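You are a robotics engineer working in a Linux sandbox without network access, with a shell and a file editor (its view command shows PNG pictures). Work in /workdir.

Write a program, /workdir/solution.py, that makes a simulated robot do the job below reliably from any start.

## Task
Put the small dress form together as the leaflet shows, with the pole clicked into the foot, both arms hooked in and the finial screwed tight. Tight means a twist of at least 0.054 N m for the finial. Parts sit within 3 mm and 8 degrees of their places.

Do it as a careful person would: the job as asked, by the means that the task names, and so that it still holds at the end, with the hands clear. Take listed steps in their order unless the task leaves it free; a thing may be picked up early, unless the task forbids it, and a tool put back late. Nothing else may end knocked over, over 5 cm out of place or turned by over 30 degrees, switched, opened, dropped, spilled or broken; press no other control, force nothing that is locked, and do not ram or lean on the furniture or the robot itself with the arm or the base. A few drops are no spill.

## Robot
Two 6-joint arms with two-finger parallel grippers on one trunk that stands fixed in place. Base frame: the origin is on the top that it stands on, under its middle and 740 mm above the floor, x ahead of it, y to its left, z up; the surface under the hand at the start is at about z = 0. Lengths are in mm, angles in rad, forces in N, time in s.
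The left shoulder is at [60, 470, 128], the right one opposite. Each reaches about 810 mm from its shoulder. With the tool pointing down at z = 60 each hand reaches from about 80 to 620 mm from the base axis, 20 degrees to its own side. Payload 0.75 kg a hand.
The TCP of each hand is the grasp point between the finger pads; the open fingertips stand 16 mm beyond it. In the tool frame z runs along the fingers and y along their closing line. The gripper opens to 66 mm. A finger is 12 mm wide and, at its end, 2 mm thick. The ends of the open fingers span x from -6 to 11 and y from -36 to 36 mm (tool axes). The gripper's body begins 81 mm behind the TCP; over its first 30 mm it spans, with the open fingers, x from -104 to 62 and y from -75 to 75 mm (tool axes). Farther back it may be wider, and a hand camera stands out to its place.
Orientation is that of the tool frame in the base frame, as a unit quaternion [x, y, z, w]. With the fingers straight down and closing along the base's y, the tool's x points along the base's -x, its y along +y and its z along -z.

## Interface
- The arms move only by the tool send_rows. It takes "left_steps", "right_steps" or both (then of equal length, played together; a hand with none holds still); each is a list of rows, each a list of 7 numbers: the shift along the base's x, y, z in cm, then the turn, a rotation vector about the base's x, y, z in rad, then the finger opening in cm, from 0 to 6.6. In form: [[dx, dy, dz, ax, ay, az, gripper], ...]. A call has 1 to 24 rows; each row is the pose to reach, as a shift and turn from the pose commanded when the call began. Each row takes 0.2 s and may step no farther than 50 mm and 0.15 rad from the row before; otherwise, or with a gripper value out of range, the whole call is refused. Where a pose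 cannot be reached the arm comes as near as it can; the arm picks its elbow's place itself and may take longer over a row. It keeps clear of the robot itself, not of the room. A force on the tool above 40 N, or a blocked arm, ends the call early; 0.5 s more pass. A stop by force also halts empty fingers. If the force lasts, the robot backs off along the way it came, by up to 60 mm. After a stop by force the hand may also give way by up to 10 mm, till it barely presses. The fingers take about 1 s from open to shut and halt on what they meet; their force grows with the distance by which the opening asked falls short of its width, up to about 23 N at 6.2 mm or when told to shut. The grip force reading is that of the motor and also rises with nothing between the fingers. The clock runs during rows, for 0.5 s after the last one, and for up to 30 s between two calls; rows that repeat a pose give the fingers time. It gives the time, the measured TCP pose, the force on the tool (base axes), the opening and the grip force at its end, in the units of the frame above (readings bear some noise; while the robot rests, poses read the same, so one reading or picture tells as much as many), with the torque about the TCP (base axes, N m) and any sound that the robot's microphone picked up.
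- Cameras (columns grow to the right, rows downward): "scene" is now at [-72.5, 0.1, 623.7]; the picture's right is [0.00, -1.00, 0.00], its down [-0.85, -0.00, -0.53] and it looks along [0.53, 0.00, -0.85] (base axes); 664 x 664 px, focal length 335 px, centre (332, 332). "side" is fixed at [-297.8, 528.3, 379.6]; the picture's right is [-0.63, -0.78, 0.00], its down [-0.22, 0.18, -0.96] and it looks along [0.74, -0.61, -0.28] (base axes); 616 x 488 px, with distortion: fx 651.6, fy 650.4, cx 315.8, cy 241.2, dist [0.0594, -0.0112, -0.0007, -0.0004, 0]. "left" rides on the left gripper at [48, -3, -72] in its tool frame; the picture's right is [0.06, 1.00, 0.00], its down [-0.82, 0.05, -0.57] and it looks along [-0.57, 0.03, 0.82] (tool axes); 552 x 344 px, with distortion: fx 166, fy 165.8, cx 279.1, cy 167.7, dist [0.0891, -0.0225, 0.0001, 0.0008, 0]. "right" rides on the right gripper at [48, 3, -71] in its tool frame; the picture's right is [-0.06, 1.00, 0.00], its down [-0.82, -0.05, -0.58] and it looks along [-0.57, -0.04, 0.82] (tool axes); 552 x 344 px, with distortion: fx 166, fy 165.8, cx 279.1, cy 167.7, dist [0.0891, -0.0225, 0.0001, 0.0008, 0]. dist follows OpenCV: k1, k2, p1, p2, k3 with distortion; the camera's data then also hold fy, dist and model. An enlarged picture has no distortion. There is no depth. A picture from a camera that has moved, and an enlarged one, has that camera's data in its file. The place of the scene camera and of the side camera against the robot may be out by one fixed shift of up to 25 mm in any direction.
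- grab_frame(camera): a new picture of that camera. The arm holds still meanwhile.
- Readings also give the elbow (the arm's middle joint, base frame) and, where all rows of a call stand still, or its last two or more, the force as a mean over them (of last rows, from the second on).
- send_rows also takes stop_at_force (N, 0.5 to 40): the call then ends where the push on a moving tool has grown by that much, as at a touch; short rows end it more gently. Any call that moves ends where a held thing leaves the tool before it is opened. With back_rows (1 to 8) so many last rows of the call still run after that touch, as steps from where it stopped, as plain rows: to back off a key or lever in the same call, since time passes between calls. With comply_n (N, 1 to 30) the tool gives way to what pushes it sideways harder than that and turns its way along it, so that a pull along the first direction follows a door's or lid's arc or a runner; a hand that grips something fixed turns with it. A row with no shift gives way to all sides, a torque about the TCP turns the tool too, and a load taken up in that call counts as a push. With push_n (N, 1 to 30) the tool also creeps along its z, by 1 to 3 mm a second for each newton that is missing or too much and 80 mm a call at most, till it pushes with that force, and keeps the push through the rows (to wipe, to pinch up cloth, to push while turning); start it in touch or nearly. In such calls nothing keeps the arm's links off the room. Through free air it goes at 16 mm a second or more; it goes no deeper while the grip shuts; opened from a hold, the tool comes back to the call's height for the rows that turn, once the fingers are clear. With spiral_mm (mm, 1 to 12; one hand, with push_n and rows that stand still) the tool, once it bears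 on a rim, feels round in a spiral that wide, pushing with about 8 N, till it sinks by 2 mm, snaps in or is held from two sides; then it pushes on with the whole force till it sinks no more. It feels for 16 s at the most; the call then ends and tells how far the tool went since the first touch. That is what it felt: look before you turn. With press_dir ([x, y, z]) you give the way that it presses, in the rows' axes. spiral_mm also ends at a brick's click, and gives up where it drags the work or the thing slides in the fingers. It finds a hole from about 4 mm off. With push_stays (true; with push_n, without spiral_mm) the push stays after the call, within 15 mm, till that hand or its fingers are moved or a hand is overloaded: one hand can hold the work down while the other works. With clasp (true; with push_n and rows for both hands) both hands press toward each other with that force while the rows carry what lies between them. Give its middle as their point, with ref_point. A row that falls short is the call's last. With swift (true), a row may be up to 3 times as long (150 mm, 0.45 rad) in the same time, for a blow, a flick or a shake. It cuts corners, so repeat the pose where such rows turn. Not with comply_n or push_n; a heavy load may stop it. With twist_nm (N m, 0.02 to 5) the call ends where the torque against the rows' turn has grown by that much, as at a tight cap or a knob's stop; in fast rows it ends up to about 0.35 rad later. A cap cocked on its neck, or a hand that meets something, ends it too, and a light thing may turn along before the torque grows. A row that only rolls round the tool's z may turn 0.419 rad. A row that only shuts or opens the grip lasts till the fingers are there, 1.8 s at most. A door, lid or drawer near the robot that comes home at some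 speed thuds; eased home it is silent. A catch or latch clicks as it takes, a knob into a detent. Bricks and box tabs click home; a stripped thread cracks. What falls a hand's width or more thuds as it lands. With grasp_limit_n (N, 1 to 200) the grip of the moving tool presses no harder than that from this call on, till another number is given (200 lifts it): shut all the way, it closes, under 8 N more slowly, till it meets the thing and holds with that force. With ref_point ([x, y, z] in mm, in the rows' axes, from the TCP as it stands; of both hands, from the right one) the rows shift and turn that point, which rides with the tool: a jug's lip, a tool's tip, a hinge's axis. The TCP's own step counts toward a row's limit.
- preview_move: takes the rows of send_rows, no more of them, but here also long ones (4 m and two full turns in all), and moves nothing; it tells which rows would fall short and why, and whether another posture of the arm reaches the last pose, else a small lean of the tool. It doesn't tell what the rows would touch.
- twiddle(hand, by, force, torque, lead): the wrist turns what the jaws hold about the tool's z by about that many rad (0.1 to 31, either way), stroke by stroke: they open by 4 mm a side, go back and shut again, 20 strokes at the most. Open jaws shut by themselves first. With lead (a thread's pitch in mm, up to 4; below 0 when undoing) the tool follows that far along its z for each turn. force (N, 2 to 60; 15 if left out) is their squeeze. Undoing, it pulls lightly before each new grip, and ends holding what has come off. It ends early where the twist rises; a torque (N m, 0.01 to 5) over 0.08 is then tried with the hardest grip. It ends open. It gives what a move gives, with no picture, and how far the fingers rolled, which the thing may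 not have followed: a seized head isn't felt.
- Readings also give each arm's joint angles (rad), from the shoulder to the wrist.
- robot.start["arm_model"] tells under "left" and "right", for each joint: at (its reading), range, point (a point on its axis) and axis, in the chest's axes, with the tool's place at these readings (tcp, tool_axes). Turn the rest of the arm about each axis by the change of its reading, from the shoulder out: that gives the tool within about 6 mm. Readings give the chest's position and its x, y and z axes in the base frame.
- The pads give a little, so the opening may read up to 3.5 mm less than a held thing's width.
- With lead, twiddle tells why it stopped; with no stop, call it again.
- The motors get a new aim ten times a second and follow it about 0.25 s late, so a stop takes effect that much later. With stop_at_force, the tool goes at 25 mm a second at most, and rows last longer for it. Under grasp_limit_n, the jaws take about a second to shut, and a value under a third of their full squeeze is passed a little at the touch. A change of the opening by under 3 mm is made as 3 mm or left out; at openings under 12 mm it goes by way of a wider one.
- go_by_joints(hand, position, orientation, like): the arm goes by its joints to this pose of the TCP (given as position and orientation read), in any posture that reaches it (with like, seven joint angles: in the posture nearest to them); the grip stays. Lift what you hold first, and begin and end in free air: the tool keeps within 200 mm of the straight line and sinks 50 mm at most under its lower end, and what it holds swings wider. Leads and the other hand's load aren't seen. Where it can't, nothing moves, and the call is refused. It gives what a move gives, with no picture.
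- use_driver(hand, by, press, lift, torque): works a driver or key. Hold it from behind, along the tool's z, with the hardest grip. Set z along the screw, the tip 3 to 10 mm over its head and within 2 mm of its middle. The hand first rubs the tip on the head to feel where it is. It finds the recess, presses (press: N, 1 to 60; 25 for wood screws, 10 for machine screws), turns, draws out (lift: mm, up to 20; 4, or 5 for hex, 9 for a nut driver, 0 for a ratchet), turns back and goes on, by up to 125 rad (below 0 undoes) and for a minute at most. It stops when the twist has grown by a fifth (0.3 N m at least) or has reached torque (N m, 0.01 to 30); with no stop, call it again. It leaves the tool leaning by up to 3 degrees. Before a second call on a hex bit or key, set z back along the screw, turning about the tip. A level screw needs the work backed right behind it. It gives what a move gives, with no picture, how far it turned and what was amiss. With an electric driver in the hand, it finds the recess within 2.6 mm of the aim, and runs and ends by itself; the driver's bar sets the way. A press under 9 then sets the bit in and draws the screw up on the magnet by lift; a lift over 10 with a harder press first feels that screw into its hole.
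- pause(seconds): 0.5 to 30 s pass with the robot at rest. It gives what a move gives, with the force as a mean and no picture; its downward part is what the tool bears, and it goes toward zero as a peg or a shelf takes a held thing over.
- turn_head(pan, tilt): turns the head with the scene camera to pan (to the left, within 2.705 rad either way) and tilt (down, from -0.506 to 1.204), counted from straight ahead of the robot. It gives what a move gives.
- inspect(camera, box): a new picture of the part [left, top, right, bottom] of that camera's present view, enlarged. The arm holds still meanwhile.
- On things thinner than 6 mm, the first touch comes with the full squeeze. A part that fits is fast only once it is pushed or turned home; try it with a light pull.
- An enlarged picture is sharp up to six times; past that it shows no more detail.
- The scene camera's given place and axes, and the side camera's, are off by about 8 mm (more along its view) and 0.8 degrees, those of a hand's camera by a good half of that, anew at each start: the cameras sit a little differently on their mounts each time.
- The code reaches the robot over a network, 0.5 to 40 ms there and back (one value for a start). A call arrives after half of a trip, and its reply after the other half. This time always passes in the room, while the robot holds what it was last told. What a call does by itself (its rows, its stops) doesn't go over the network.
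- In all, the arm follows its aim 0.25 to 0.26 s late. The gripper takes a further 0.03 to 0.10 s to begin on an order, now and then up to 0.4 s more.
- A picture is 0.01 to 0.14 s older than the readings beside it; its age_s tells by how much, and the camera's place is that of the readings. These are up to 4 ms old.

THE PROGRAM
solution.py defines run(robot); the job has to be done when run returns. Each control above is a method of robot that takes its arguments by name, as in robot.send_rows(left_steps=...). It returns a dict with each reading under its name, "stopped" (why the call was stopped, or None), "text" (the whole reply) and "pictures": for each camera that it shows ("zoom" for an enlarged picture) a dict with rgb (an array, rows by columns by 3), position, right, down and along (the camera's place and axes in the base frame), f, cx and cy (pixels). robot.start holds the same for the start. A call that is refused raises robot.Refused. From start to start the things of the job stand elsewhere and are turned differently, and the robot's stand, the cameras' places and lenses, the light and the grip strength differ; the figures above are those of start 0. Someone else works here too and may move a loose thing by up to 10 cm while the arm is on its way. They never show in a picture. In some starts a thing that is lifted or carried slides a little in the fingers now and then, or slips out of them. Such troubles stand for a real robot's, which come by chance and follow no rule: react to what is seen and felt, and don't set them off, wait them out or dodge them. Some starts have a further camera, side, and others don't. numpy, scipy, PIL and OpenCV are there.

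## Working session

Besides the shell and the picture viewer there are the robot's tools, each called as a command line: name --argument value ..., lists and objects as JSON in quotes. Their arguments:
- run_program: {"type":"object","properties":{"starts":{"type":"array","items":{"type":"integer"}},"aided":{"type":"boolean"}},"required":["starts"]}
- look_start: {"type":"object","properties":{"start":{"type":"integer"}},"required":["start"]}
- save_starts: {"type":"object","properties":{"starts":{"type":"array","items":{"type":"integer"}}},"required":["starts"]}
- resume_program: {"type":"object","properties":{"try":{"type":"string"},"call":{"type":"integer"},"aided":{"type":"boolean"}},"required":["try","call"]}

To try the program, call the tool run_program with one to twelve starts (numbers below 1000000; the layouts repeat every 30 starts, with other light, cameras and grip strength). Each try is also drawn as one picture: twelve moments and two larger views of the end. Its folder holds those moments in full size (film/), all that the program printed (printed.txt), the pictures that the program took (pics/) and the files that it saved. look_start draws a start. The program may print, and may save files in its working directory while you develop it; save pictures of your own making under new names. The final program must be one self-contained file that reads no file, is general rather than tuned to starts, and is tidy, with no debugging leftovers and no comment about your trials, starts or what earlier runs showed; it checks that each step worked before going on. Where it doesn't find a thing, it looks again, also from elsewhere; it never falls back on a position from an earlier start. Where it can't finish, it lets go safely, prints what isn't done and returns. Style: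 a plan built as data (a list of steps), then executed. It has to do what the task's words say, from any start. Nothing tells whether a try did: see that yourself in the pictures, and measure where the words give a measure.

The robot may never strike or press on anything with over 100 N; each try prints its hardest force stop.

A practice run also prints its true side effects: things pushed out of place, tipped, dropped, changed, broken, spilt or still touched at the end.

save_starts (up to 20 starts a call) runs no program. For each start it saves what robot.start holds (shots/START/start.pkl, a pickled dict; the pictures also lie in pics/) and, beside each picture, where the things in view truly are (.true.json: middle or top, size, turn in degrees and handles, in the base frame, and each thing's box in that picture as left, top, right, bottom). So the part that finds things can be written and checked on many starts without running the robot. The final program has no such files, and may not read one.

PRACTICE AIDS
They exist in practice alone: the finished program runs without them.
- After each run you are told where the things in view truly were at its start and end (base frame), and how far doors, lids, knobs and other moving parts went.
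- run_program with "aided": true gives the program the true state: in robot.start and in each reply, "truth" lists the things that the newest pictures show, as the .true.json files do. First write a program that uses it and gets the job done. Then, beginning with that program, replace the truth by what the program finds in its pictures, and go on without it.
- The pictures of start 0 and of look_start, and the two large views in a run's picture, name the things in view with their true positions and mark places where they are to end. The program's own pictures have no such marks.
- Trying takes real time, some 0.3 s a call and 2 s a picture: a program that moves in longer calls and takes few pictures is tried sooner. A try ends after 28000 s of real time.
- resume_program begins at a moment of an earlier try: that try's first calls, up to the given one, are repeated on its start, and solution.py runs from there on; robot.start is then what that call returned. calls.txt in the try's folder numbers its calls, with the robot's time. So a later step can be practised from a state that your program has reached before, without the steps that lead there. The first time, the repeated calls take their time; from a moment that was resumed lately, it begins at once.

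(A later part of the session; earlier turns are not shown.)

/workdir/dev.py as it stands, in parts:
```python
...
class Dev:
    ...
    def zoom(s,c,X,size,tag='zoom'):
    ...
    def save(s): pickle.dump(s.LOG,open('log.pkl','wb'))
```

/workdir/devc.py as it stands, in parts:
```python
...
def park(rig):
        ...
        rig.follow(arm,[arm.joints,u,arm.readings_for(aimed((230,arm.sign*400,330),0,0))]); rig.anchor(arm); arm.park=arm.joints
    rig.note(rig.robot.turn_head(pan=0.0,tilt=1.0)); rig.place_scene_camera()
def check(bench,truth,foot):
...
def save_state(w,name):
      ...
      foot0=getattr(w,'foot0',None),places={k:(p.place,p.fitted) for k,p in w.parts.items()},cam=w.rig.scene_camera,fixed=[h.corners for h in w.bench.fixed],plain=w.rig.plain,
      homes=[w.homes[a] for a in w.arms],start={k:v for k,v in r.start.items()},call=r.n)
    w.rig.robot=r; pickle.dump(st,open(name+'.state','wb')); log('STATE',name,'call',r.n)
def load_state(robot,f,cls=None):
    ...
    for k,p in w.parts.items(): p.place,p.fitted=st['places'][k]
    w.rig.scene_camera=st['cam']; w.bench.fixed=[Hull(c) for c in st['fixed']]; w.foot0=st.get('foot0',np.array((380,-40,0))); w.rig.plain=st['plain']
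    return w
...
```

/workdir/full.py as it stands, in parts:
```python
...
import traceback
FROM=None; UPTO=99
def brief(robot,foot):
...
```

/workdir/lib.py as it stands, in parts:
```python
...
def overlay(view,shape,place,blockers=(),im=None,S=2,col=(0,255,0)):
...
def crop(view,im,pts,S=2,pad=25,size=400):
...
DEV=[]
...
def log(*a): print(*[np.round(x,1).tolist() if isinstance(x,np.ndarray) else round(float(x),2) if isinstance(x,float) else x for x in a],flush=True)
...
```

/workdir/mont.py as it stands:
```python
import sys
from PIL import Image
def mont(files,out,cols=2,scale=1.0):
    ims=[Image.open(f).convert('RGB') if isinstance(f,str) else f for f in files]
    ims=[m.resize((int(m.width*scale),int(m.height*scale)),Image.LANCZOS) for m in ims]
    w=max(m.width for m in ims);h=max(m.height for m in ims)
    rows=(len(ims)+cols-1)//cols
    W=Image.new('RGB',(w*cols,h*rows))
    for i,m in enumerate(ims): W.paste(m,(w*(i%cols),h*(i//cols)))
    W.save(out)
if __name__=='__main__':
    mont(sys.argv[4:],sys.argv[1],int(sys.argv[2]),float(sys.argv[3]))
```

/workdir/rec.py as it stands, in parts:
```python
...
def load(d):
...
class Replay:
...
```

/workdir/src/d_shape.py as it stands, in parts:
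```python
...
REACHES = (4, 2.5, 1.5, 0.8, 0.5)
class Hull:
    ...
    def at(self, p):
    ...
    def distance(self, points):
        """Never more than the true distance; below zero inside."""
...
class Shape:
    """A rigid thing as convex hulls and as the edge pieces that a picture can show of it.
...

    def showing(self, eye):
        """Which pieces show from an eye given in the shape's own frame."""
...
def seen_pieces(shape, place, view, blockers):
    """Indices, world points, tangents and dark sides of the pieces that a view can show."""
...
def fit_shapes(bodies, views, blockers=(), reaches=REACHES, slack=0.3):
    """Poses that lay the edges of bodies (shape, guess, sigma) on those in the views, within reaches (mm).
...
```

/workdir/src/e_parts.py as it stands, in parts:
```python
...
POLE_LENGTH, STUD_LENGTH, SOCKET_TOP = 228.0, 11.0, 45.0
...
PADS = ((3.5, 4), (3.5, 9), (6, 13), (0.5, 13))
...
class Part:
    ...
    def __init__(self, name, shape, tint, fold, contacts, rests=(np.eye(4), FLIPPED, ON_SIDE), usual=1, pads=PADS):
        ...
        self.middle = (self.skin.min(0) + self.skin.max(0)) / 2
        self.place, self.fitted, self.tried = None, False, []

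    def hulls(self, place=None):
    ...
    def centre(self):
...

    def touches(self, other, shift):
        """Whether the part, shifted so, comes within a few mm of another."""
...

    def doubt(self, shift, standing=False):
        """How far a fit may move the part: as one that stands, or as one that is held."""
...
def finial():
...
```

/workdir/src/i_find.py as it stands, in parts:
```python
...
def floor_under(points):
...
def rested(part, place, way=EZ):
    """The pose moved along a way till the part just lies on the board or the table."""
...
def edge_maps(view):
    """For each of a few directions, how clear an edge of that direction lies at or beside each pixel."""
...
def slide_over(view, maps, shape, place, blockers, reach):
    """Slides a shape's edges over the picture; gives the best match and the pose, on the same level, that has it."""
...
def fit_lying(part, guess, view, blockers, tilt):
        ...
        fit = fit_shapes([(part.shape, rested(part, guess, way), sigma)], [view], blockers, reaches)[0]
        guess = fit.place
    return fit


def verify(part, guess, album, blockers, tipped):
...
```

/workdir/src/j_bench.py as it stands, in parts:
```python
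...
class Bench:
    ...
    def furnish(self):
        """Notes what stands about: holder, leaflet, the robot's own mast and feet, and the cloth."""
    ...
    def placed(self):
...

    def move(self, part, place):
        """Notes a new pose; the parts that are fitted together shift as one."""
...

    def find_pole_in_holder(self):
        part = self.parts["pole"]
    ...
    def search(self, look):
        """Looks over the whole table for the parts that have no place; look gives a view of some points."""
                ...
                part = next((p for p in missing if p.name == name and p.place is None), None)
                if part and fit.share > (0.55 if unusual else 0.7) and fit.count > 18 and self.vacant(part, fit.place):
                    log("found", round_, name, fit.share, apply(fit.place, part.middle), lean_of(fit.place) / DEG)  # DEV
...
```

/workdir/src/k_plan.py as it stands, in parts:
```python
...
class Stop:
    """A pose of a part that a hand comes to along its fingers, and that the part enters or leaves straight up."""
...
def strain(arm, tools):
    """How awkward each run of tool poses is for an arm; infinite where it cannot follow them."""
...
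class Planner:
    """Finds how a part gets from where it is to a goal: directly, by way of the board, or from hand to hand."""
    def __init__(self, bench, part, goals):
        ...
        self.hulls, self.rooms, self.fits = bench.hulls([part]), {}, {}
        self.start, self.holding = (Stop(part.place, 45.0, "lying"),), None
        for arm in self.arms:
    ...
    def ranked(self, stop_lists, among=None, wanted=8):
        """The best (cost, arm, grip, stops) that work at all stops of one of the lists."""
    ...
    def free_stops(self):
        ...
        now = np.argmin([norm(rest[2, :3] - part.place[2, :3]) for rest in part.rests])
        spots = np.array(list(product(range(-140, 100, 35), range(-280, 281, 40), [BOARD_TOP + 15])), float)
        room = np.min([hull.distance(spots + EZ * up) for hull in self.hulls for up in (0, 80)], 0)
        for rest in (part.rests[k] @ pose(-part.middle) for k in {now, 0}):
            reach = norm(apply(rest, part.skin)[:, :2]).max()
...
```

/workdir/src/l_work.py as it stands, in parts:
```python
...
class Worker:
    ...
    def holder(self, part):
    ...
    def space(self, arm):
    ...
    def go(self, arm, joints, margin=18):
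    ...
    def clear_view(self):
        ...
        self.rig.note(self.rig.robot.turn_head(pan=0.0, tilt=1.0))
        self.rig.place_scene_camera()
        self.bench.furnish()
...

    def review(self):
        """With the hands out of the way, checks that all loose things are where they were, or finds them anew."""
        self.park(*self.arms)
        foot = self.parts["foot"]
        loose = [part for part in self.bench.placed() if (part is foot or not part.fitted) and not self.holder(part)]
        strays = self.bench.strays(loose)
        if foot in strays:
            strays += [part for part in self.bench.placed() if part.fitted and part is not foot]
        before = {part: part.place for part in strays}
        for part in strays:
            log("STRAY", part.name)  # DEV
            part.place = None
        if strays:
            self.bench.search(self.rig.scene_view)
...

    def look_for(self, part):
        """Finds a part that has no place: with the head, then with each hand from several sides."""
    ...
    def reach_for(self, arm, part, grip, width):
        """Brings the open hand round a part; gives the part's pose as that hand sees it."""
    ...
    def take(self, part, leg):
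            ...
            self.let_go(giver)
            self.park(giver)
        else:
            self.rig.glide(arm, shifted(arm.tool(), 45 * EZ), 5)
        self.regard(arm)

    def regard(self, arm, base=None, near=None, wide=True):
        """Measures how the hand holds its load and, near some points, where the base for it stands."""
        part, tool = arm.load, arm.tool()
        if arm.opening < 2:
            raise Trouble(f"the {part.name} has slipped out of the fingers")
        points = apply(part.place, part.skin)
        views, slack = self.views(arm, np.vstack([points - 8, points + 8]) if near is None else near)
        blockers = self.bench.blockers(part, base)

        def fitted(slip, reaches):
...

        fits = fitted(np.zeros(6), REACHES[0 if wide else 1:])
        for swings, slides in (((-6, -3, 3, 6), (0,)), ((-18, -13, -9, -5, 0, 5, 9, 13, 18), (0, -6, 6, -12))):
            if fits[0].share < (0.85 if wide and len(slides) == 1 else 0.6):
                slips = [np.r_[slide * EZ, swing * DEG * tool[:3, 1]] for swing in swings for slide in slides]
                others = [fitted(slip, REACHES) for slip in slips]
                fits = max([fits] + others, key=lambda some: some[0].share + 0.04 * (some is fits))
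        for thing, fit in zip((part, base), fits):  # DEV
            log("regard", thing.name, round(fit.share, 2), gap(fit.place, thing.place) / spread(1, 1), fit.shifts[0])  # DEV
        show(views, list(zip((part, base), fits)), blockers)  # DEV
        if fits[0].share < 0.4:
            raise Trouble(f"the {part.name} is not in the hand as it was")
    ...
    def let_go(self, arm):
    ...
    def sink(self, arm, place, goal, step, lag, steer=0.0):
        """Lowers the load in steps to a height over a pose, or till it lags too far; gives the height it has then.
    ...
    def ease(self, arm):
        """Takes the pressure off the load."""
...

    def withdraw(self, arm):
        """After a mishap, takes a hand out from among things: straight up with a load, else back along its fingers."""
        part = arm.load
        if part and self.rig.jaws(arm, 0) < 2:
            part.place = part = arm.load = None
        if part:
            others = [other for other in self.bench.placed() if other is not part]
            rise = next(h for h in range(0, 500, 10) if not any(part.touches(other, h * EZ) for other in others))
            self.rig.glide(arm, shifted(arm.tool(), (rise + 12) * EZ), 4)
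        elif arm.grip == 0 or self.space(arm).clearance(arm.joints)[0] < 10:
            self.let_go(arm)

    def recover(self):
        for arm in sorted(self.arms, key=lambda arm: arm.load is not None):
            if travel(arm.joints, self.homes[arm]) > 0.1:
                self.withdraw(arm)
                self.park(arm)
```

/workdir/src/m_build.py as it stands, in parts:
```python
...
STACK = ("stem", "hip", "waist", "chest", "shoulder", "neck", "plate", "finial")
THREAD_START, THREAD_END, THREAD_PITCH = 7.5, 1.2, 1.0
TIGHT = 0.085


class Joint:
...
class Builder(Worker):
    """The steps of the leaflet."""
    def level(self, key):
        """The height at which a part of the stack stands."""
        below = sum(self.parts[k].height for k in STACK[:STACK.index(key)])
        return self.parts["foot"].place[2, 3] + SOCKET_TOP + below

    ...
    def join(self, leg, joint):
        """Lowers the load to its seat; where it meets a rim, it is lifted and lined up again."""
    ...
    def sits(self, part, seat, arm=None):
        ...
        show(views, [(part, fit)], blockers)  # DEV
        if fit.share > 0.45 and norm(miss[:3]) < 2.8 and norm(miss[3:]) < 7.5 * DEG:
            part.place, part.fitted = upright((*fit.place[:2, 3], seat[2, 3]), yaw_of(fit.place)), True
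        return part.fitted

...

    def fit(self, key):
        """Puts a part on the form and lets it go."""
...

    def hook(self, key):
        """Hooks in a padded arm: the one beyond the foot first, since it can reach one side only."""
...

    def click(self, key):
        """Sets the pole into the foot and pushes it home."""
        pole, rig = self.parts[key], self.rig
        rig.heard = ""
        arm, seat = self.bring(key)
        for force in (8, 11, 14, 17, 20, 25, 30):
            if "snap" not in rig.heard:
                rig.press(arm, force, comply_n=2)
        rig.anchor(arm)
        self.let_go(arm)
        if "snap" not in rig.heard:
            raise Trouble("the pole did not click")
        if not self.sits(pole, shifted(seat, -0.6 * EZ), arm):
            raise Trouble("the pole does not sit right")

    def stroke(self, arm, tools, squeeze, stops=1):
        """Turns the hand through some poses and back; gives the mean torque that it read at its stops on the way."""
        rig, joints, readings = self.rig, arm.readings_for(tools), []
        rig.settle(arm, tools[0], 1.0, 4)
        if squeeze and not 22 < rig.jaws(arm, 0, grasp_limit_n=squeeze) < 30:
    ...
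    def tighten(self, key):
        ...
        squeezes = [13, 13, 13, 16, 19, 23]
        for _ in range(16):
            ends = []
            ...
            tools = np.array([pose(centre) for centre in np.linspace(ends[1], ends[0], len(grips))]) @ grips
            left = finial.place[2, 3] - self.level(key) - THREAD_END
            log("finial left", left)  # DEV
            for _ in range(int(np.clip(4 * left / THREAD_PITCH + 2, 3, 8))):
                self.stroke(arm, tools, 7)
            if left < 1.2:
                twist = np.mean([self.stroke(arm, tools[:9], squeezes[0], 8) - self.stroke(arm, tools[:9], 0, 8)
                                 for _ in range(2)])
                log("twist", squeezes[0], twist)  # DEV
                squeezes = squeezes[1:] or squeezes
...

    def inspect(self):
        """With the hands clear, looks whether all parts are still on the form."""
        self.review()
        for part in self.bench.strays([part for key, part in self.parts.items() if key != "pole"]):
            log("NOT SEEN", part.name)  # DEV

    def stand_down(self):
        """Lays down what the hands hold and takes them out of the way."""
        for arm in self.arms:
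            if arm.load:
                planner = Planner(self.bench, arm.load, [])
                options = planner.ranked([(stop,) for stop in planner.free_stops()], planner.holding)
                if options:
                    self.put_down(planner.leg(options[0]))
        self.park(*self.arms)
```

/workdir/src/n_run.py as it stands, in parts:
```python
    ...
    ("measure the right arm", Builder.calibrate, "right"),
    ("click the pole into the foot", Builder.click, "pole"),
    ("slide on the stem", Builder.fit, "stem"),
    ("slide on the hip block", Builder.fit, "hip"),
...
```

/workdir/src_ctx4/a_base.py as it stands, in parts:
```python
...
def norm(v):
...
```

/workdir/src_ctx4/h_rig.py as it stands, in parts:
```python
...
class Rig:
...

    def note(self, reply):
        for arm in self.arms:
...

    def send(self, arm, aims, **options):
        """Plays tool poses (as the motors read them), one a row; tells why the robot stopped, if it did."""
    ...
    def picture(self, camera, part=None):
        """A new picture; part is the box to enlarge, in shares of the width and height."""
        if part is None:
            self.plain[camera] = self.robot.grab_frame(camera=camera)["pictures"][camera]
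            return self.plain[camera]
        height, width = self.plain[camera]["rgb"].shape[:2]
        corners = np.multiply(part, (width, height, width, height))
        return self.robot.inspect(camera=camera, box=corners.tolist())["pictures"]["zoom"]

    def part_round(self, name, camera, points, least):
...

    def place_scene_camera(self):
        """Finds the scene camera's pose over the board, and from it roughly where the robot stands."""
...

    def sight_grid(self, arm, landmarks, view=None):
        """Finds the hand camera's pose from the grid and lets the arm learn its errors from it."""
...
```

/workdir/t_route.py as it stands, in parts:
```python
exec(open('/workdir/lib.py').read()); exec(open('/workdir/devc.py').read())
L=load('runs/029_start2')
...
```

View /workdir/m1.png

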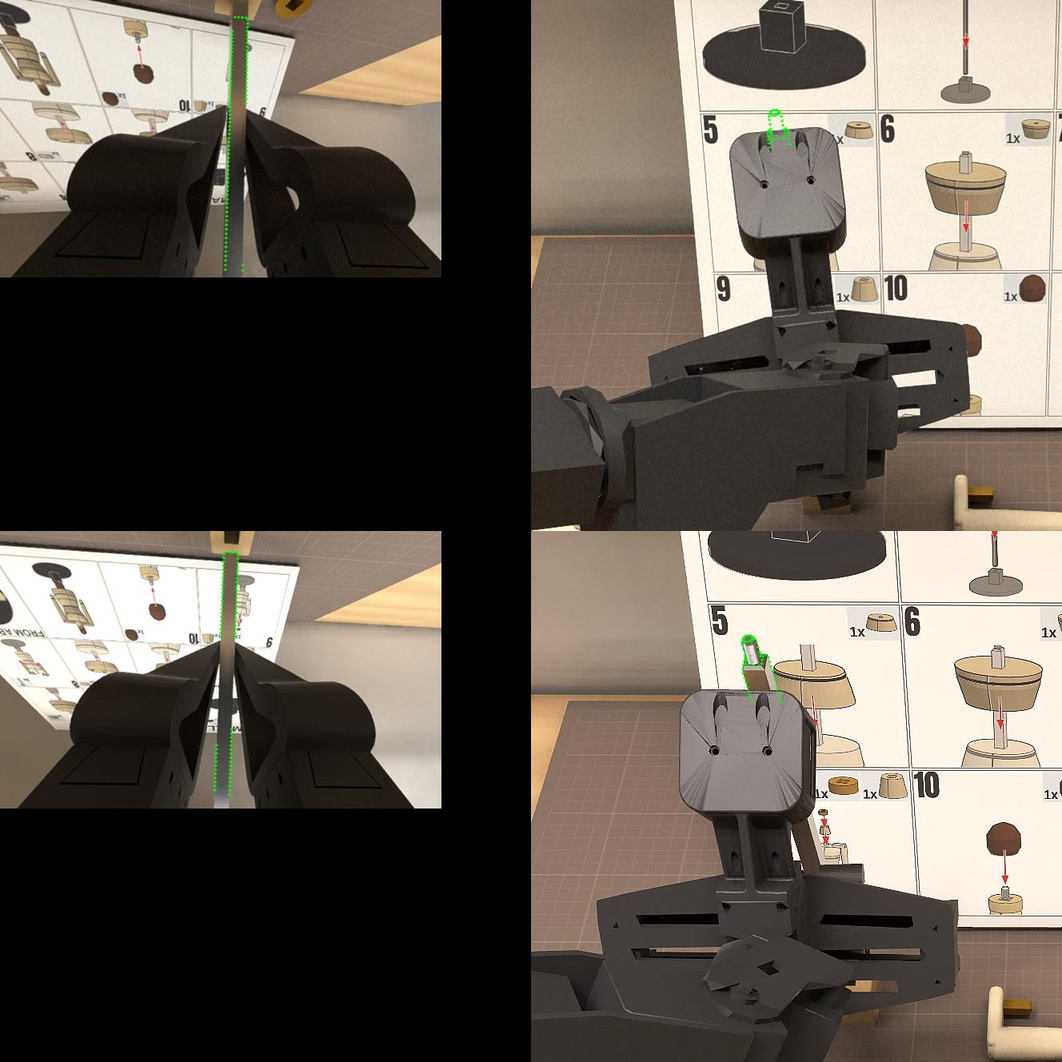

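```bash
cd /workdir && cat > ed.py <<'E'
def sub(f,a,b):
    p='/workdir/src/'+f; s=open(p).read(); assert s.count(a)==1,(f,s.count(a),a); open(p,'w').write(s.replace(a,b))
def cut(f,a,b,new):
    """replace from marker a up to (not including) marker b (None: end of file)"""
    p='/workdir/src/'+f; s=open(p).read(); assert s.count(a)==1,(f,s.count(a),a); i=s.index(a); j=len(s) if b is None else s.index(b,i+1); open(p,'w').write(s[:i]+new+s[j:])
E
python3 - <<'E'
from ed import *
# shapes
sub('d_shape.py','''    def showing(self, eye):''','''    def add(self, other, place):
        ways = (other.pieces[:, 3:15].reshape(-1, 3) @ place[:3, :3].T).reshape(-1, 12)
        self.pieces = np.vstack([self.pieces, np.c_[apply(place, other.pieces[:, :3]), ways, other.pieces[:, 15:]]])
        self.hulls += [hull.at(place) for hull in other.hulls]

    def showing(self, eye):''')
cut('e_parts.py','    def touches(self','    def doubt(self','')
sub('e_parts.py','''        self.place, self.fitted, self.tried = None, False, []
''','''        self.lift, self.slides = (90.0, np.arange(-96, 25, 6)) if name == "pole" else (45.0, np.arange(-12, 7, 6))
        self.place, self.fitted, self.tried = None, False, []
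''')
sub('k_plan.py','Stop(part.place, 45.0, "lying"),), None','Stop(part.place, part.lift, "lying"),), None')
# finder
sub('i_find.py','''        guess = fit.place
    return fit
''','''        guess = fit.place
    fit.share = min(fit.share, fit.count / (1 + 0.45 * len(seen_pieces(part.shape, guess, view, ())[0])))
    return fit
''')
sub('j_bench.py','(0.55 if unusual else 0.7)','(0.65 if unusual else 0.7)')
cut('j_bench.py','    def move(self','    def find_pole_in_holder','''    def form(self):
        return [part for part in self.placed() if part.fitted]

    def move(self, part, place):
        """Notes a new pose; the parts that are fitted together shift as one."""
        shift = (apply(place, part.middle) - part.centre()) * (1, 1, 0)
        for other in self.form() if part.fitted else ():
            other.place = shifted(other.place, shift)
        part.place = place

    def rise(self, part):
        """By how much a part has to be raised to hang free of everything."""
        hulls = self.hulls([part])
        others = np.vstack([apply(other.place, other.skin) for other in self.placed() if other is not part])
        for height in range(0, 400, 5):
            place = shifted(part.place, height * EZ)
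            points = apply(place, part.skin)
            pairs = [(hull, points) for hull in hulls] + [(hull, others) for hull in part.hulls(place)]
            if (points[:, 2] - floor_under(points)).min() > 4 and all(h.distance(p).min() > 4 for h, p in pairs):
                break
        return height

    def follow_form(self):
        """Fits the foot and all that is on it as one body, near where it was or, failing that, farther off."""
        foot, form, shape = self.parts["foot"], self.form(), Shape()
        for part in form:
            shape.add(part.shape, inv(foot.place) @ part.place)
        corners, blockers = np.vstack([hull.corners for hull in shape.hulls]), self.blockers(*form)
        for reach, turn in ((0, 8), (120, 180)):
            margin = np.array([reach + 15, reach + 15, 0])
            view = self.rig.scene_view(np.vstack([apply(foot.place, corners) + way * margin for way in (1, -1)]))
            maps, ticks = edge_maps(view), np.arange(-reach, reach + 1, 40)
            guesses = [slide_over(view, maps, shape, nudge(foot.place, np.r_[x, y, 0, 0, 0, yaw * DEG]), blockers, 25)
                       for x in ticks for y in ticks for yaw in sorted(range(-turn, turn + 1, 2 + turn // 10), key=abs)]
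            fits = [fit_shapes([(shape, guess, spread([4, 4, 0.1], [0.1, 0.1, 6]))], [view], blockers, 2 * REACHES)[0]
                    for _, guess in sorted(guesses, key=lambda guess: -guess[0])[:2 + reach // 10]]
            fit = max(fits, key=lambda fit: fit.share - 0.02 * norm(gap(fit.place, foot.place)[3:]))
            log("form", reach, fit.share, gap(fit.place, foot.place) / spread(1, 1))  # DEV
            if fit.share > 0.6:
                carried = upright((*fit.place[:2, 3], BOARD_TOP), yaw_of(fit.place)) @ inv(foot.place)
                for part in form:
                    part.place = carried @ part.place
                return
        raise Trouble("the foot is not to be seen")

''')
# rig
sub('h_rig.py','''        if part is None:
            self.plain[camera] = self.robot.grab_frame(camera=camera)["pictures"][camera]
            return self.plain[camera]
        height, width = self.plain[camera]["rgb"].shape[:2]
        corners = np.multiply(part, (width, height, width, height))
        return self.robot.inspect(camera=camera, box=corners.tolist())["pictures"]["zoom"]
''','''        if part is None:
            self.plain[camera] = self.hear(self.robot.grab_frame(camera=camera))["pictures"][camera]
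            return self.plain[camera]
        height, width = self.plain[camera]["rgb"].shape[:2]
        corners = np.multiply(part, (width, height, width, height))
        return self.hear(self.robot.inspect(camera=camera, box=corners.tolist()))["pictures"]["zoom"]
''')
cut('h_rig.py','    def note(self','    def send(self','''    def hear(self, reply):
        self.heard += str(reply.get("heard") or "")
        if reply.get("heard"): log("HEARD", reply["heard"])  # DEV
        return reply

    def note(self, reply):
        self.hear(reply)
        for arm in self.arms:
            arm.update(reply)

''')
cut('h_rig.py','    def place_scene_camera','    def sight_grid','''    def find_board(self):
        """The scene camera's pose over the board."""
        given = read_camera(self.picture("scene"))
        whole = View(self.plain["scene"], given)
        rough = shifted(given, board_shift(whole, np.arange(-500, 201, 10.0)))
        patches = [[(x, y, BOARD_TOP) for x in (-170, 150) for y in ys] for ys in ((-340, -40), (40, 340), (-300, 300))]
        views = [View(self.picture("scene", self.part_round("scene", rough, patch, 0)), rough) for patch in patches]
        found = []
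        for view in views:
            view.camera = rough
            whole.camera = seek_grid(view, line_image(view)[0], 3 * DEG)
            if whole.camera is not None:
                guess = shifted(whole.camera, board_shift(whole, GRID_STEP * np.arange(-1, 2)))
                found.append(track_grid(views, guess, spread(10, 1)))
        if not found or max(f[2] for f in found) < 200:
            raise Trouble("the grid of the board is not to be seen")
        return max(found, key=lambda f: f[2])[0]

    def place_robot(self):
        """Finds roughly where the robot stands in the world."""
        self.scene_camera = self.find_board()
        for arm in self.arms:
            arm.first_base = pose((self.scene_camera[:3, 3] - self.plain["scene"]["position"]) * (1, 1, 0))

    def follow_board(self):
        """Takes in a shift of the board against the robot; tells whether there was one."""
        change = self.find_board() @ inv(self.scene_camera)
        change = upright((*change[:2, 3], 0), yaw_of(change))
        log("board", gap(change, np.eye(4)) / spread(1, 1))  # DEV
        if norm(change[:3, 3]) + 200 * abs(yaw_of(change)) < 1.5:
            return False
        self.scene_camera = change @ self.scene_camera
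        for arm in self.arms:
            arm.first_base = change @ arm.first_base
            arm.sightings = [(joints, change @ camera, whiten) for joints, camera, whiten in arm.sightings]
        return True

''')
# worker
sub('l_work.py','self.rig.place_scene_camera()','self.rig.place_robot()')
cut('l_work.py','    def review(self','    def look_for','''    def review(self):
        """With the hands out of the way, checks that all things are where they were, or finds them anew."""
        self.park(*self.arms)
        if self.bench.form():
            self.bench.follow_form()
        strays = self.bench.strays([p for p in self.bench.placed() if not p.fitted and not self.holder(p)])
        for part in strays:
            log("STRAY", part.name)  # DEV
            part.place = None
        if strays:
            self.bench.search(self.rig.scene_view)

''')
sub('l_work.py','''            self.park(giver)
        else:
            self.rig.glide(arm, shifted(arm.tool(), 45 * EZ), 5)
        self.regard(arm)
''','''            self.park(giver)
        self.lift(arm, 0 if giver else part.lift)

    def lift(self, arm, rise):
        """Raises the load till it is seen to hang free."""
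        for _ in range(3):
            if rise and self.rig.glide(arm, shifted(arm.tool(), rise * EZ), 5):
                raise Trouble(f"the {arm.load.name} did not come up")
            self.regard(arm)
            if not self.bench.rise(arm.load):
                return
            rise = self.bench.rise(arm.load) + arm.load.lift / 2
        raise Trouble(f"the {arm.load.name} does not come free")
''')
cut('l_work.py','''        fits = fitted(np.zeros(6), REACHES[0 if wide else 1:])''','''        for thing, fit in zip((part, base), fits):''','''        fits = fitted(np.zeros(6), REACHES[0 if wide else 1:])
        for swings, slides, doubtful in (((0,), part.slides, 1.1 * wide), ((-6, -3, 3, 6), (0,), 0.85 * wide),
                                         (range(-24, 25, 4), part.slides[::-2], 0.6)):
            if fits[0].share < doubtful:
                slips = [np.r_[slide * EZ, swing * DEG * tool[:3, 1]] for swing in swings for slide in slides]
                others = [fitted(slip, REACHES) for slip in slips]
                fits = max([fits] + others, key=lambda some: some[0].evidence + (8 + 0.05 * some[0].count) * (some is fits))
''')
sub('l_work.py','''        if fits[0].share < 0.4:''','''        if fits[0].share < 0.5:''')
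cut('l_work.py','    def withdraw(self',None,'''    def withdraw(self, arm):
        """After a mishap, takes a hand out from among things: straight up with a load, else back along its fingers."""
        if arm.load and self.rig.jaws(arm, 0) < 2:
            arm.load.place = None
            arm.load = None
        if arm.load:
            try:
                self.lift(arm, self.bench.rise(arm.load) + 12)
            except Trouble as trouble:
                print(trouble)
                self.set_aside(arm)
        elif arm.grip == 0 or self.space(arm).clearance(arm.joints)[0] < 10:
            self.let_go(arm)

    def set_aside(self, arm):
        """Lowers the load as it hangs till it touches, on the nearest free place if it is free, and lets it go."""
        part = arm.load
        if arm.opening > 2 and not self.bench.rise(part):
            spots, room = self.bench.open_spots(part)
            away = norm(spots - part.centre())
            for spot in spots[np.argsort(away / 10 - np.minimum(room, 90))][:40]:
                place = rested(part, shifted(part.place, spot - part.centre()))
                tools = np.array([shifted(place, height * EZ) @ inv(arm.held) for height in (50, 25, 5)])
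                if np.isfinite(strain(arm, tools)) and self.space(arm).clearance(arm.readings_for(tools)).min() > 0:
                    self.go(arm, arm.readings_for(tools[0]))
                    self.sink(arm, place, -15, 6, 9)
                    self.ease(arm)
                    break
        self.let_go(arm)
        part.place = None

    def recover(self):
        for arm in sorted(self.arms, key=lambda arm: arm.load is not None):
            if travel(arm.joints, self.homes[arm]) > 0.1:
                self.withdraw(arm)
                self.park(arm)
        if self.rig.scene_camera is not None and self.rig.follow_board():
            self.bench.furnish()
''')
sub('j_bench.py','''    def follow_form(self):''','''    def open_spots(self, part):
        """Points over the board, and how far each lies from all things but one part."""
        spots = np.array(list(product(range(-140, 100, 35), range(-280, 281, 40), [BOARD_TOP + 15])), float)
        return spots, np.min([hull.distance(spots + EZ * up) for hull in self.hulls([part]) for up in (0, 80)], 0)

    def follow_form(self):''')
cut('k_plan.py','        spots = np.array(list(product(range(-140','        for rest in (part.rests[k]','''        spots, room = self.bench.open_spots(part)
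''')
# builder
sub('m_build.py','return self.parts["foot"].place[2, 3] + SOCKET_TOP + below','return BOARD_TOP + SOCKET_TOP + below')
sub('m_build.py','THREAD_START, THREAD_END, THREAD_PITCH = 7.5, 1.2, 1.0','THREAD_START, THREAD_END, THREAD_PITCH = 7.5, 1.5, 1.0')
cut('m_build.py','    def fit(self, key):','    def hook(self','''    def push(self, arm, forces):
        """Presses down harder and harder till the pole has clicked."""
        for force in forces:
            if "snap" not in self.rig.heard:
                self.rig.press(arm, force, comply_n=2)
        self.rig.anchor(arm)

    def fit(self, key):
        """Puts a part on the form and lets it go."""
        arm, seat = self.bring(key)
        if arm:
            if key == "pole":
                self.push(arm, SIDE_PUSHES)
            self.let_go(arm)
            if not self.sits(self.parts[key], seat, arm):
                self.parts[key].place = None
                raise Trouble(f"the {self.parts[key].name} does not sit right")

''')
cut('m_build.py','    def click(self','    def stroke(self','''    def click(self, key):
        """Where the pole has not clicked under a hold on its sides, takes it by the stud and bears on its shoulder."""
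        if "snap" not in self.rig.heard:
            pole = self.parts[key]
            self.review()
            pole.contacts, pole.pads = [((POLE_LENGTH + 2) * EZ, way, 6.0, 0) for way in (EX, EY)], PADS[1:2]
            planner = Planner(self.bench, pole, [])
            options = planner.ranked([(Stop(pole.place, 0, "goal"),)])
            if not options:
                raise Trouble("the top of the pole is out of reach")
            leg = planner.leg(options[0])
            self.reach_for(leg.arm, pole, leg.grip, leg.width)
            if self.rig.jaws(leg.arm, 0, grasp_limit_n=200) > 2:
                self.push(leg.arm, TOP_PUSHES)
            self.let_go(leg.arm)
        if "snap" not in self.rig.heard:
            raise Trouble("the pole did not click")

''')
sub('m_build.py','TIGHT = 0.085\n','TIGHT = 0.085\nSIDE_PUSHES, TOP_PUSHES = (8, 11, 14, 17, 20), (10, 14, 18, 22, 26, 30)\n')
cut('m_build.py','''            left = finial.place[2, 3] - self.level(key) - THREAD_END''','''                twist = np.mean(''','''            left = finial.place[2, 3] - self.level(key) - THREAD_END
            log("finial left", left)  # DEV
            strokes = int(np.clip(4 * left / THREAD_PITCH + 3, 3, 9))
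            for _ in range(strokes):
                self.stroke(arm, tools, 7)
            finial.place = shifted(finial.place, -min(left, strokes * THREAD_PITCH / 4) * EZ)
            if left < 2:
''')
sub('m_build.py','for _ in range(16):','for _ in range(8):')
cut('m_build.py','    def inspect(self',None,'''    def inspect(self):
        """With the hands clear, looks whether all parts are still on the form."""
        self.review()
        strays = self.bench.strays(self.bench.form())
        if strays:
            raise Trouble("not seen in place: " + ", ".join(part.name for part in strays))

    def stand_down(self):
        """Lays down what the hands hold and takes them out of the way."""
        for arm in self.arms:
            if arm.load:
                self.set_aside(arm)
        self.park(*self.arms)
''')
sub('n_run.py','''    ("click the pole into the foot", Builder.click, "pole"),
''','''    ("set the pole into the foot", Builder.fit, "pole"),
    ("click the pole home", Builder.click, "pole"),
''')
E
sed -i 's/rig.place_scene_camera()/rig.place_robot()/' devc.py
python3 - <<'E'
s=open('/workdir/devc.py').read()
s=s.replace("call=r.n)","call=r.n,heard=w.rig.heard)").replace("w.rig.plain=st['plain']","w.rig.plain=st['plain']; w.rig.heard=st.get('heard','snap')")
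open('/workdir/devc.py','w').write(s)
E
python3 -c "exec(open('/workdir/lib.py').read())"; ls runs/029_start1/pics | tail -8; python3 t13.py 029_start1 1468 1476
```

```text
958_zoom.json
958_zoom.png
994_zoom.json
994_zoom.png
995_zoom.json
995_zoom.png
997_zoom.json
997_zoom.png
1468 send_rows right 2 [ 0.  0.  0.  0.  0.  0. 39.] {} -> [382.6 -43.4 264.3] F [-14.9 -13.1 -10.1] w 39.2 0.0  
1469 send_rows right 10 [  1.4 -26.8  49.3   0.5  -0.5   0.1  39. ] {} -> [387.4 -66.9 302.9] F [-3.8 -2.1 -8.2] w 39.2 0.1  
1470 send_rows right 24 [-153.1 -327.9   12.4  -25.9   22.3  -96.9   39. ] {} -> [ 234.8 -396.2  331.7] F [5.8 4.2 7.6] w 39.2 0.2  
1471 send_rows right 2 [-4.2 -4.3 -1.5 -0.5  0.1 -1.7 39. ] {} -> [ 230.7 -400.6  330.4] F [7.5 4.1 6.4] w 39.2 0.0  
1472 inspect scene
1473 inspect scene
1474 inspect scene
1475 inspect scene
1476 inspect scene
```

```bash
cd /workdir && cat > t17.py <<'E'
exec(open('/workdir/lib.py').read()); exec(open('/workdir/devc.py').read())
import json
class R: pass
r=R(); st=pickle.load(open('runs/029_start1/p17.state','rb'))
r.start=Replay('runs/029_start1').start
st_start=st['start']; w=load_state(r,'029_start1/p17')
L=load('runs/029_start1')
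fs=sorted(glob.glob('runs/029_start1/pics/*zoom.png'),key=lambda f:int(f.split('/')[-1].split('_')[0]))[-5:]
vs=[]
for f,n in zip(fs,range(1472,1477)):
    p=dict(L[n][2]['pictures']['zoom']); p['rgb']=np.array(Image.open(f).convert('RGB')); vs.append(View(p,w.rig.scene_camera)); print(f,p['f'])
def look(points):
    return max(vs,key=lambda v:v.sees(points).mean()+v.f*1e-6)
w.rig.scene_view=look
t=time.process_time(); w.bench.follow_form(); print(time.process_time()-t)
for k,p in w.parts.items(): print(k,p.centre(),round(yaw_of(p.place)/DEG,1),round(lean_of(p.place)/DEG,1))
print([(t['name'][:8],(np.array(t['centre'])-(380,-40,0)).tolist(),t['yaw'],t['tilt']) for t in L[1472][2]['truth']])
ims=[]
v=look(np.vstack([apply(p.place,p.skin) for p in w.bench.form()])); im=None
for p in w.bench.form():
    bl=w.bench.blockers(p); f=fit_shapes([(p.shape,p.place,spread([1,1,.2],1))],[v],bl,REACHES[1:])[0]; print(p.name,round(f.share,2),round(f.count),gap(f.place,p.place)/spread(1,1)); im=overlay(v,p.shape,p.place,bl,im,2)
crop(v,im,np.vstack([apply(p.place,p.skin) for p in w.bench.form()]),2,10,800).save('m1.png')
# moved far
c=upright((60,-70,0),25*DEG)
for p in w.bench.form(): p.place=c@p.place
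t=time.process_time(); w.bench.follow_form(); print(time.process_time()-t, w.parts['foot'].centre())
E
python3 t17.py
```

```text
runs/029_start1/pics/1544_zoom.png 1422.8
runs/029_start1/pics/1545_zoom.png 1422.8
runs/029_start1/pics/1546_zoom.png 1523.7
runs/029_start1/pics/1547_zoom.png 1961.4
runs/029_start1/pics/1548_zoom.png 1961.4
form 0 0.54 [0.9, 2.8, -0.1, -0.1, 0.2, -2.2]
form 120 0.54 [1.0, 2.8, -0.1, -0.1, 0.2, -2.2]Traceback (most recent call last):
  File "/workdir/t17.py", line 15, in <module>
    t=time.process_time(); w.bench.follow_form(); print(time.process_time()-t)
                           ~~~~~~~~~~~~~~~~~~~^^
  File "/workdir/src/j_bench.py", line 108, in follow_form
    raise Trouble("the foot is not to be seen")
Trouble: the foot is not to be seen
```

View /workdir/m1.png

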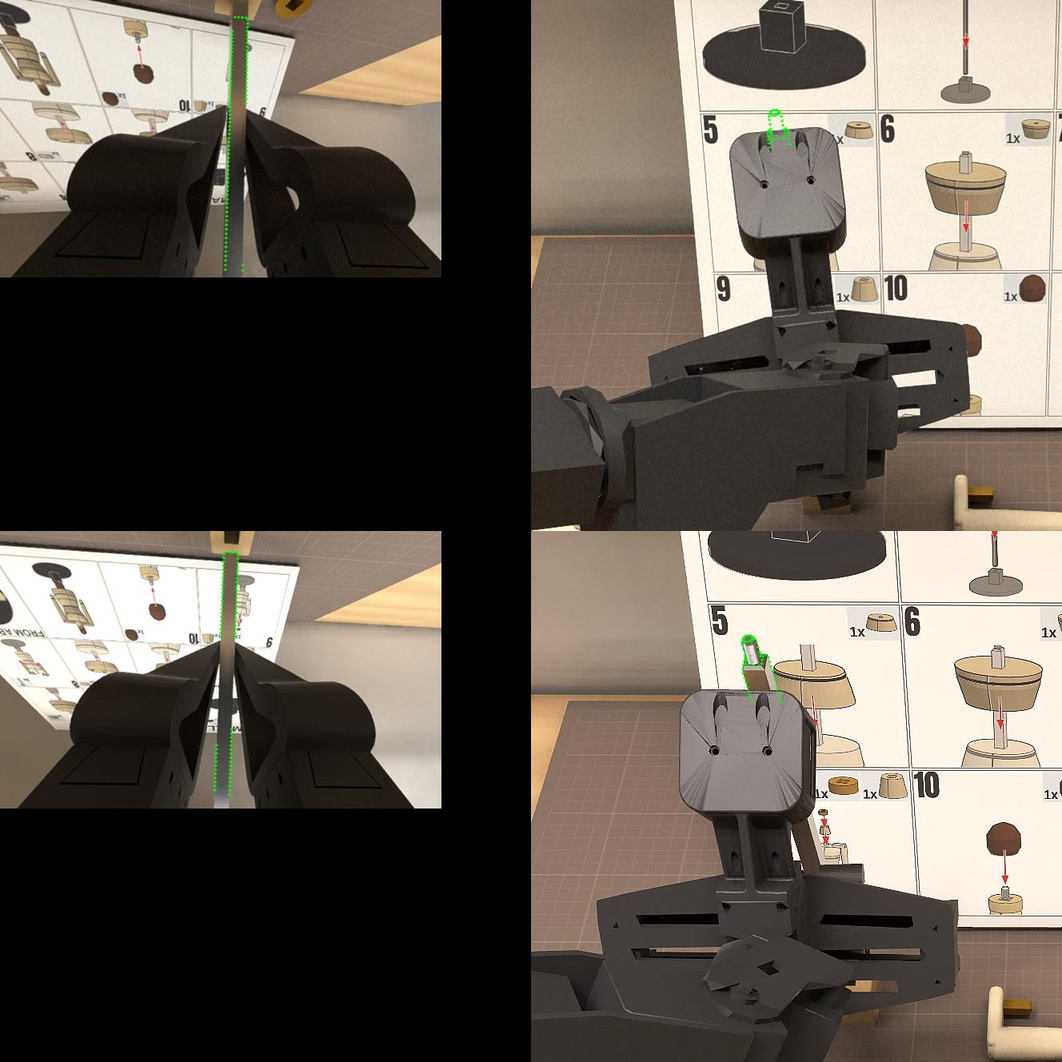

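```bash
cd /workdir && python3 - <<'E'
from ed import *
sub('m_build.py','''            part.place, part.fitted = upright((*fit.place[:2, 3], seat[2, 3]), yaw_of(fit.place)), True
''','''            part.place = fit.place if part.name == "padded arm" else upright(seat[:3, 3], yaw_of(fit.place))
            part.fitted = True
''')
sub('m_build.py','''        if fit.share > 0.45 and norm(miss[:3]) < 2.8 and norm(miss[3:]) < 7.5 * DEG:''','''        if fit.share > 0.5 and norm(gap(fit.place @ pose(part.middle), seat @ pose(part.middle)) / spread(4.5, 10)) < 1:''')
sub('j_bench.py','''            fits = [fit_shapes([(shape, guess, spread([4, 4, 0.1], [0.1, 0.1, 6]))], [view], blockers, 2 * REACHES)[0]
''','''            fits = [fit_shapes([(shape, guess, spread([4, 4, 0.1], [0.1, 0.1, 6]))], [view], blockers, REACHES[:4])[0]
''')
sub('j_bench.py','if fit.share > 0.6:\n                carried','if fit.share > 0.5:\n                carried')
s=open('t17.py').read()
s=s.replace("t=time.process_time(); w.bench.follow_form(); print(time.process_time()-t)\n","""for k in ('pole',)+STACK: p=w.parts[k]; p.place=upright((*w.parts['foot'].place[:2,3],w.level(k)+2*(k=='finial') if k!='pole' else 24.4),yaw_of(p.place))
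w.parts['foot'].place=upright((*w.parts['foot'].place[:2,3],9),yaw_of(w.parts['foot'].place))
t=time.process_time(); w.bench.follow_form(); print(time.process_time()-t)
""",1)
open('t17.py','w').write(s)
E
python3 t17.py
```

```text
runs/029_start1/pics/1544_zoom.png 1422.8
runs/029_start1/pics/1545_zoom.png 1422.8
runs/029_start1/pics/1546_zoom.png 1523.7
runs/029_start1/pics/1547_zoom.png 1961.4
runs/029_start1/pics/1548_zoom.png 1961.4
form 0 0.7 [0.7, 2.7, -0.1, -0.0, -0.0, -3.2]
0.4997989879999998
foot [ 2.82  2.41 31.5 ] 86.5 0.0
pole [  2.82   2.41 138.4 ] -94.4 0.0
first arm [  2.96  45.9  161.95] -90.6 0.0
second arm [  0.35 -41.42 161.75] 86.8 0.0
finial [  2.82   2.41 255.5 ] -8.9 0.0
stem [ 2.82  2.41 69.  ] 177.1 0.0
hip [  2.82   2.41 103.  ] -94.4 0.0
waist [  2.82   2.41 135.5 ] -93.3 0.0
chest [  2.82   2.41 166.  ] 85.9 0.0
shoulder [  2.82   2.41 196.5 ] -90.4 0.0
neck [  2.82   2.41 221.  ] 86.0 0.0
plate [  2.82   2.41 236.5 ] -2.7 0.0
[('wooden s', [2.0, 3.0, 69.0], 176.0, 0), ('hip bloc', [2.0, 3.0, 103.0], -94.0, 0), ('waist bl', [2.0, 3.0, 136.0], -93.0, 0), ('chest bl', [2.0, 2.0, 166.0], 87.0, 0), ('shoulder', [2.0, 3.0, 197.0], -92.0, 0), ('neck blo', [2.0, 3.0, 221.0], 86.0, 0), ('neck pla', [2.0, 3.0, 237.0], 176.0, 0), ('padded a', [4.0, 44.0, 163.0], 88.0, 3), ('padded a', [0.0, -38.0, 163.0], -92.0, 3), ('square p', [2.0, 3.0, 138.0], 176.0, 0), ('finial', [2.0, 3.0, 255.0], -127.0, 0)]
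foot 0.97 181 [-0.16  0.08 -0.23  0.12  0.23  0.36]
pole 0.0 0 [0. 0. 0. 0. 0. 0.]
padded arm 0.41 67 [ 1.22  0.32  0.01 -1.28 -0.56 -0.51]
padded arm 0.35 55 [ 0.9   0.45  0.01  0.16 -0.69 -1.36]
finial 0.98 47 [-1.67  0.16 -0.09 -0.07 -0.23 -0.04]
wooden stem 0.0 0 [0. 0. 0. 0. 0. 0.]
hip block 0.88 173 [-0.43 -0.14  0.04 -0.22 -0.48  0.3 ]
waist block 0.81 127 [-1.01 -0.1   0.02 -0.05 -0.05  0.36]
chest block 0.93 141 [-0.73 -0.07 -0.06  0.06  0.21  0.37]
shoulder block 0.74 57 [-0.67  0.39 -0.04  0.58  0.07 -1.26]
neck block 0.94 26 [-0.44 -0.01 -0.02 -0.03 -0.12 -0.14]
neck plate 0.98 56 [-0.77  0.19 -0.07 -0.09  0.33  0.06]
form 0 0.16 [-16.2, -19.7, -0.0, -0.1, 0.1, 2.4]
form 120 0.69 [-58.7, 69.0, -0.1, 0.0, -0.0, -25.0]
14.164904199999999 [ 2.81  2.41 31.5 ]
```

View /workdir/m1.png

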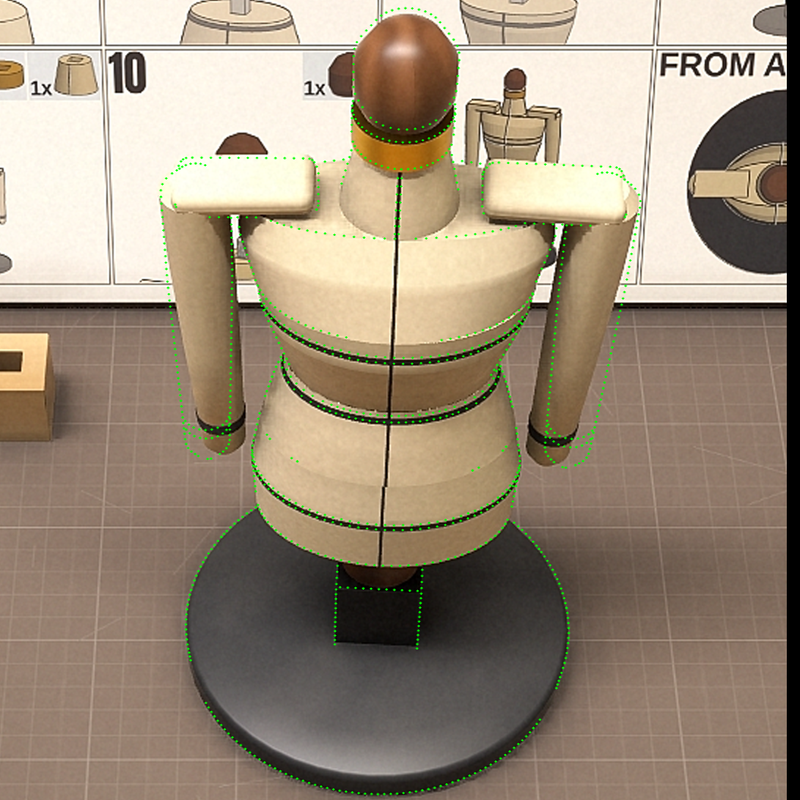

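```bash
cd /workdir && sed -i 's/^FROM=None; UPTO=99/FROM=None; UPTO=7; SIDE_PUSHES=(8,)/' full.py && cp full.py solution.py && (nohup sh -c 'for i in $(seq 1 60); do free -m | sed -n 2p; ps -eo rss,pcpu,comm --sort=-rss | sed -n 2,5p | tr "\n" " "; echo; sleep 10; done' > /tmp/mem.txt 2>&1 &)
```

```text
(no output)
```

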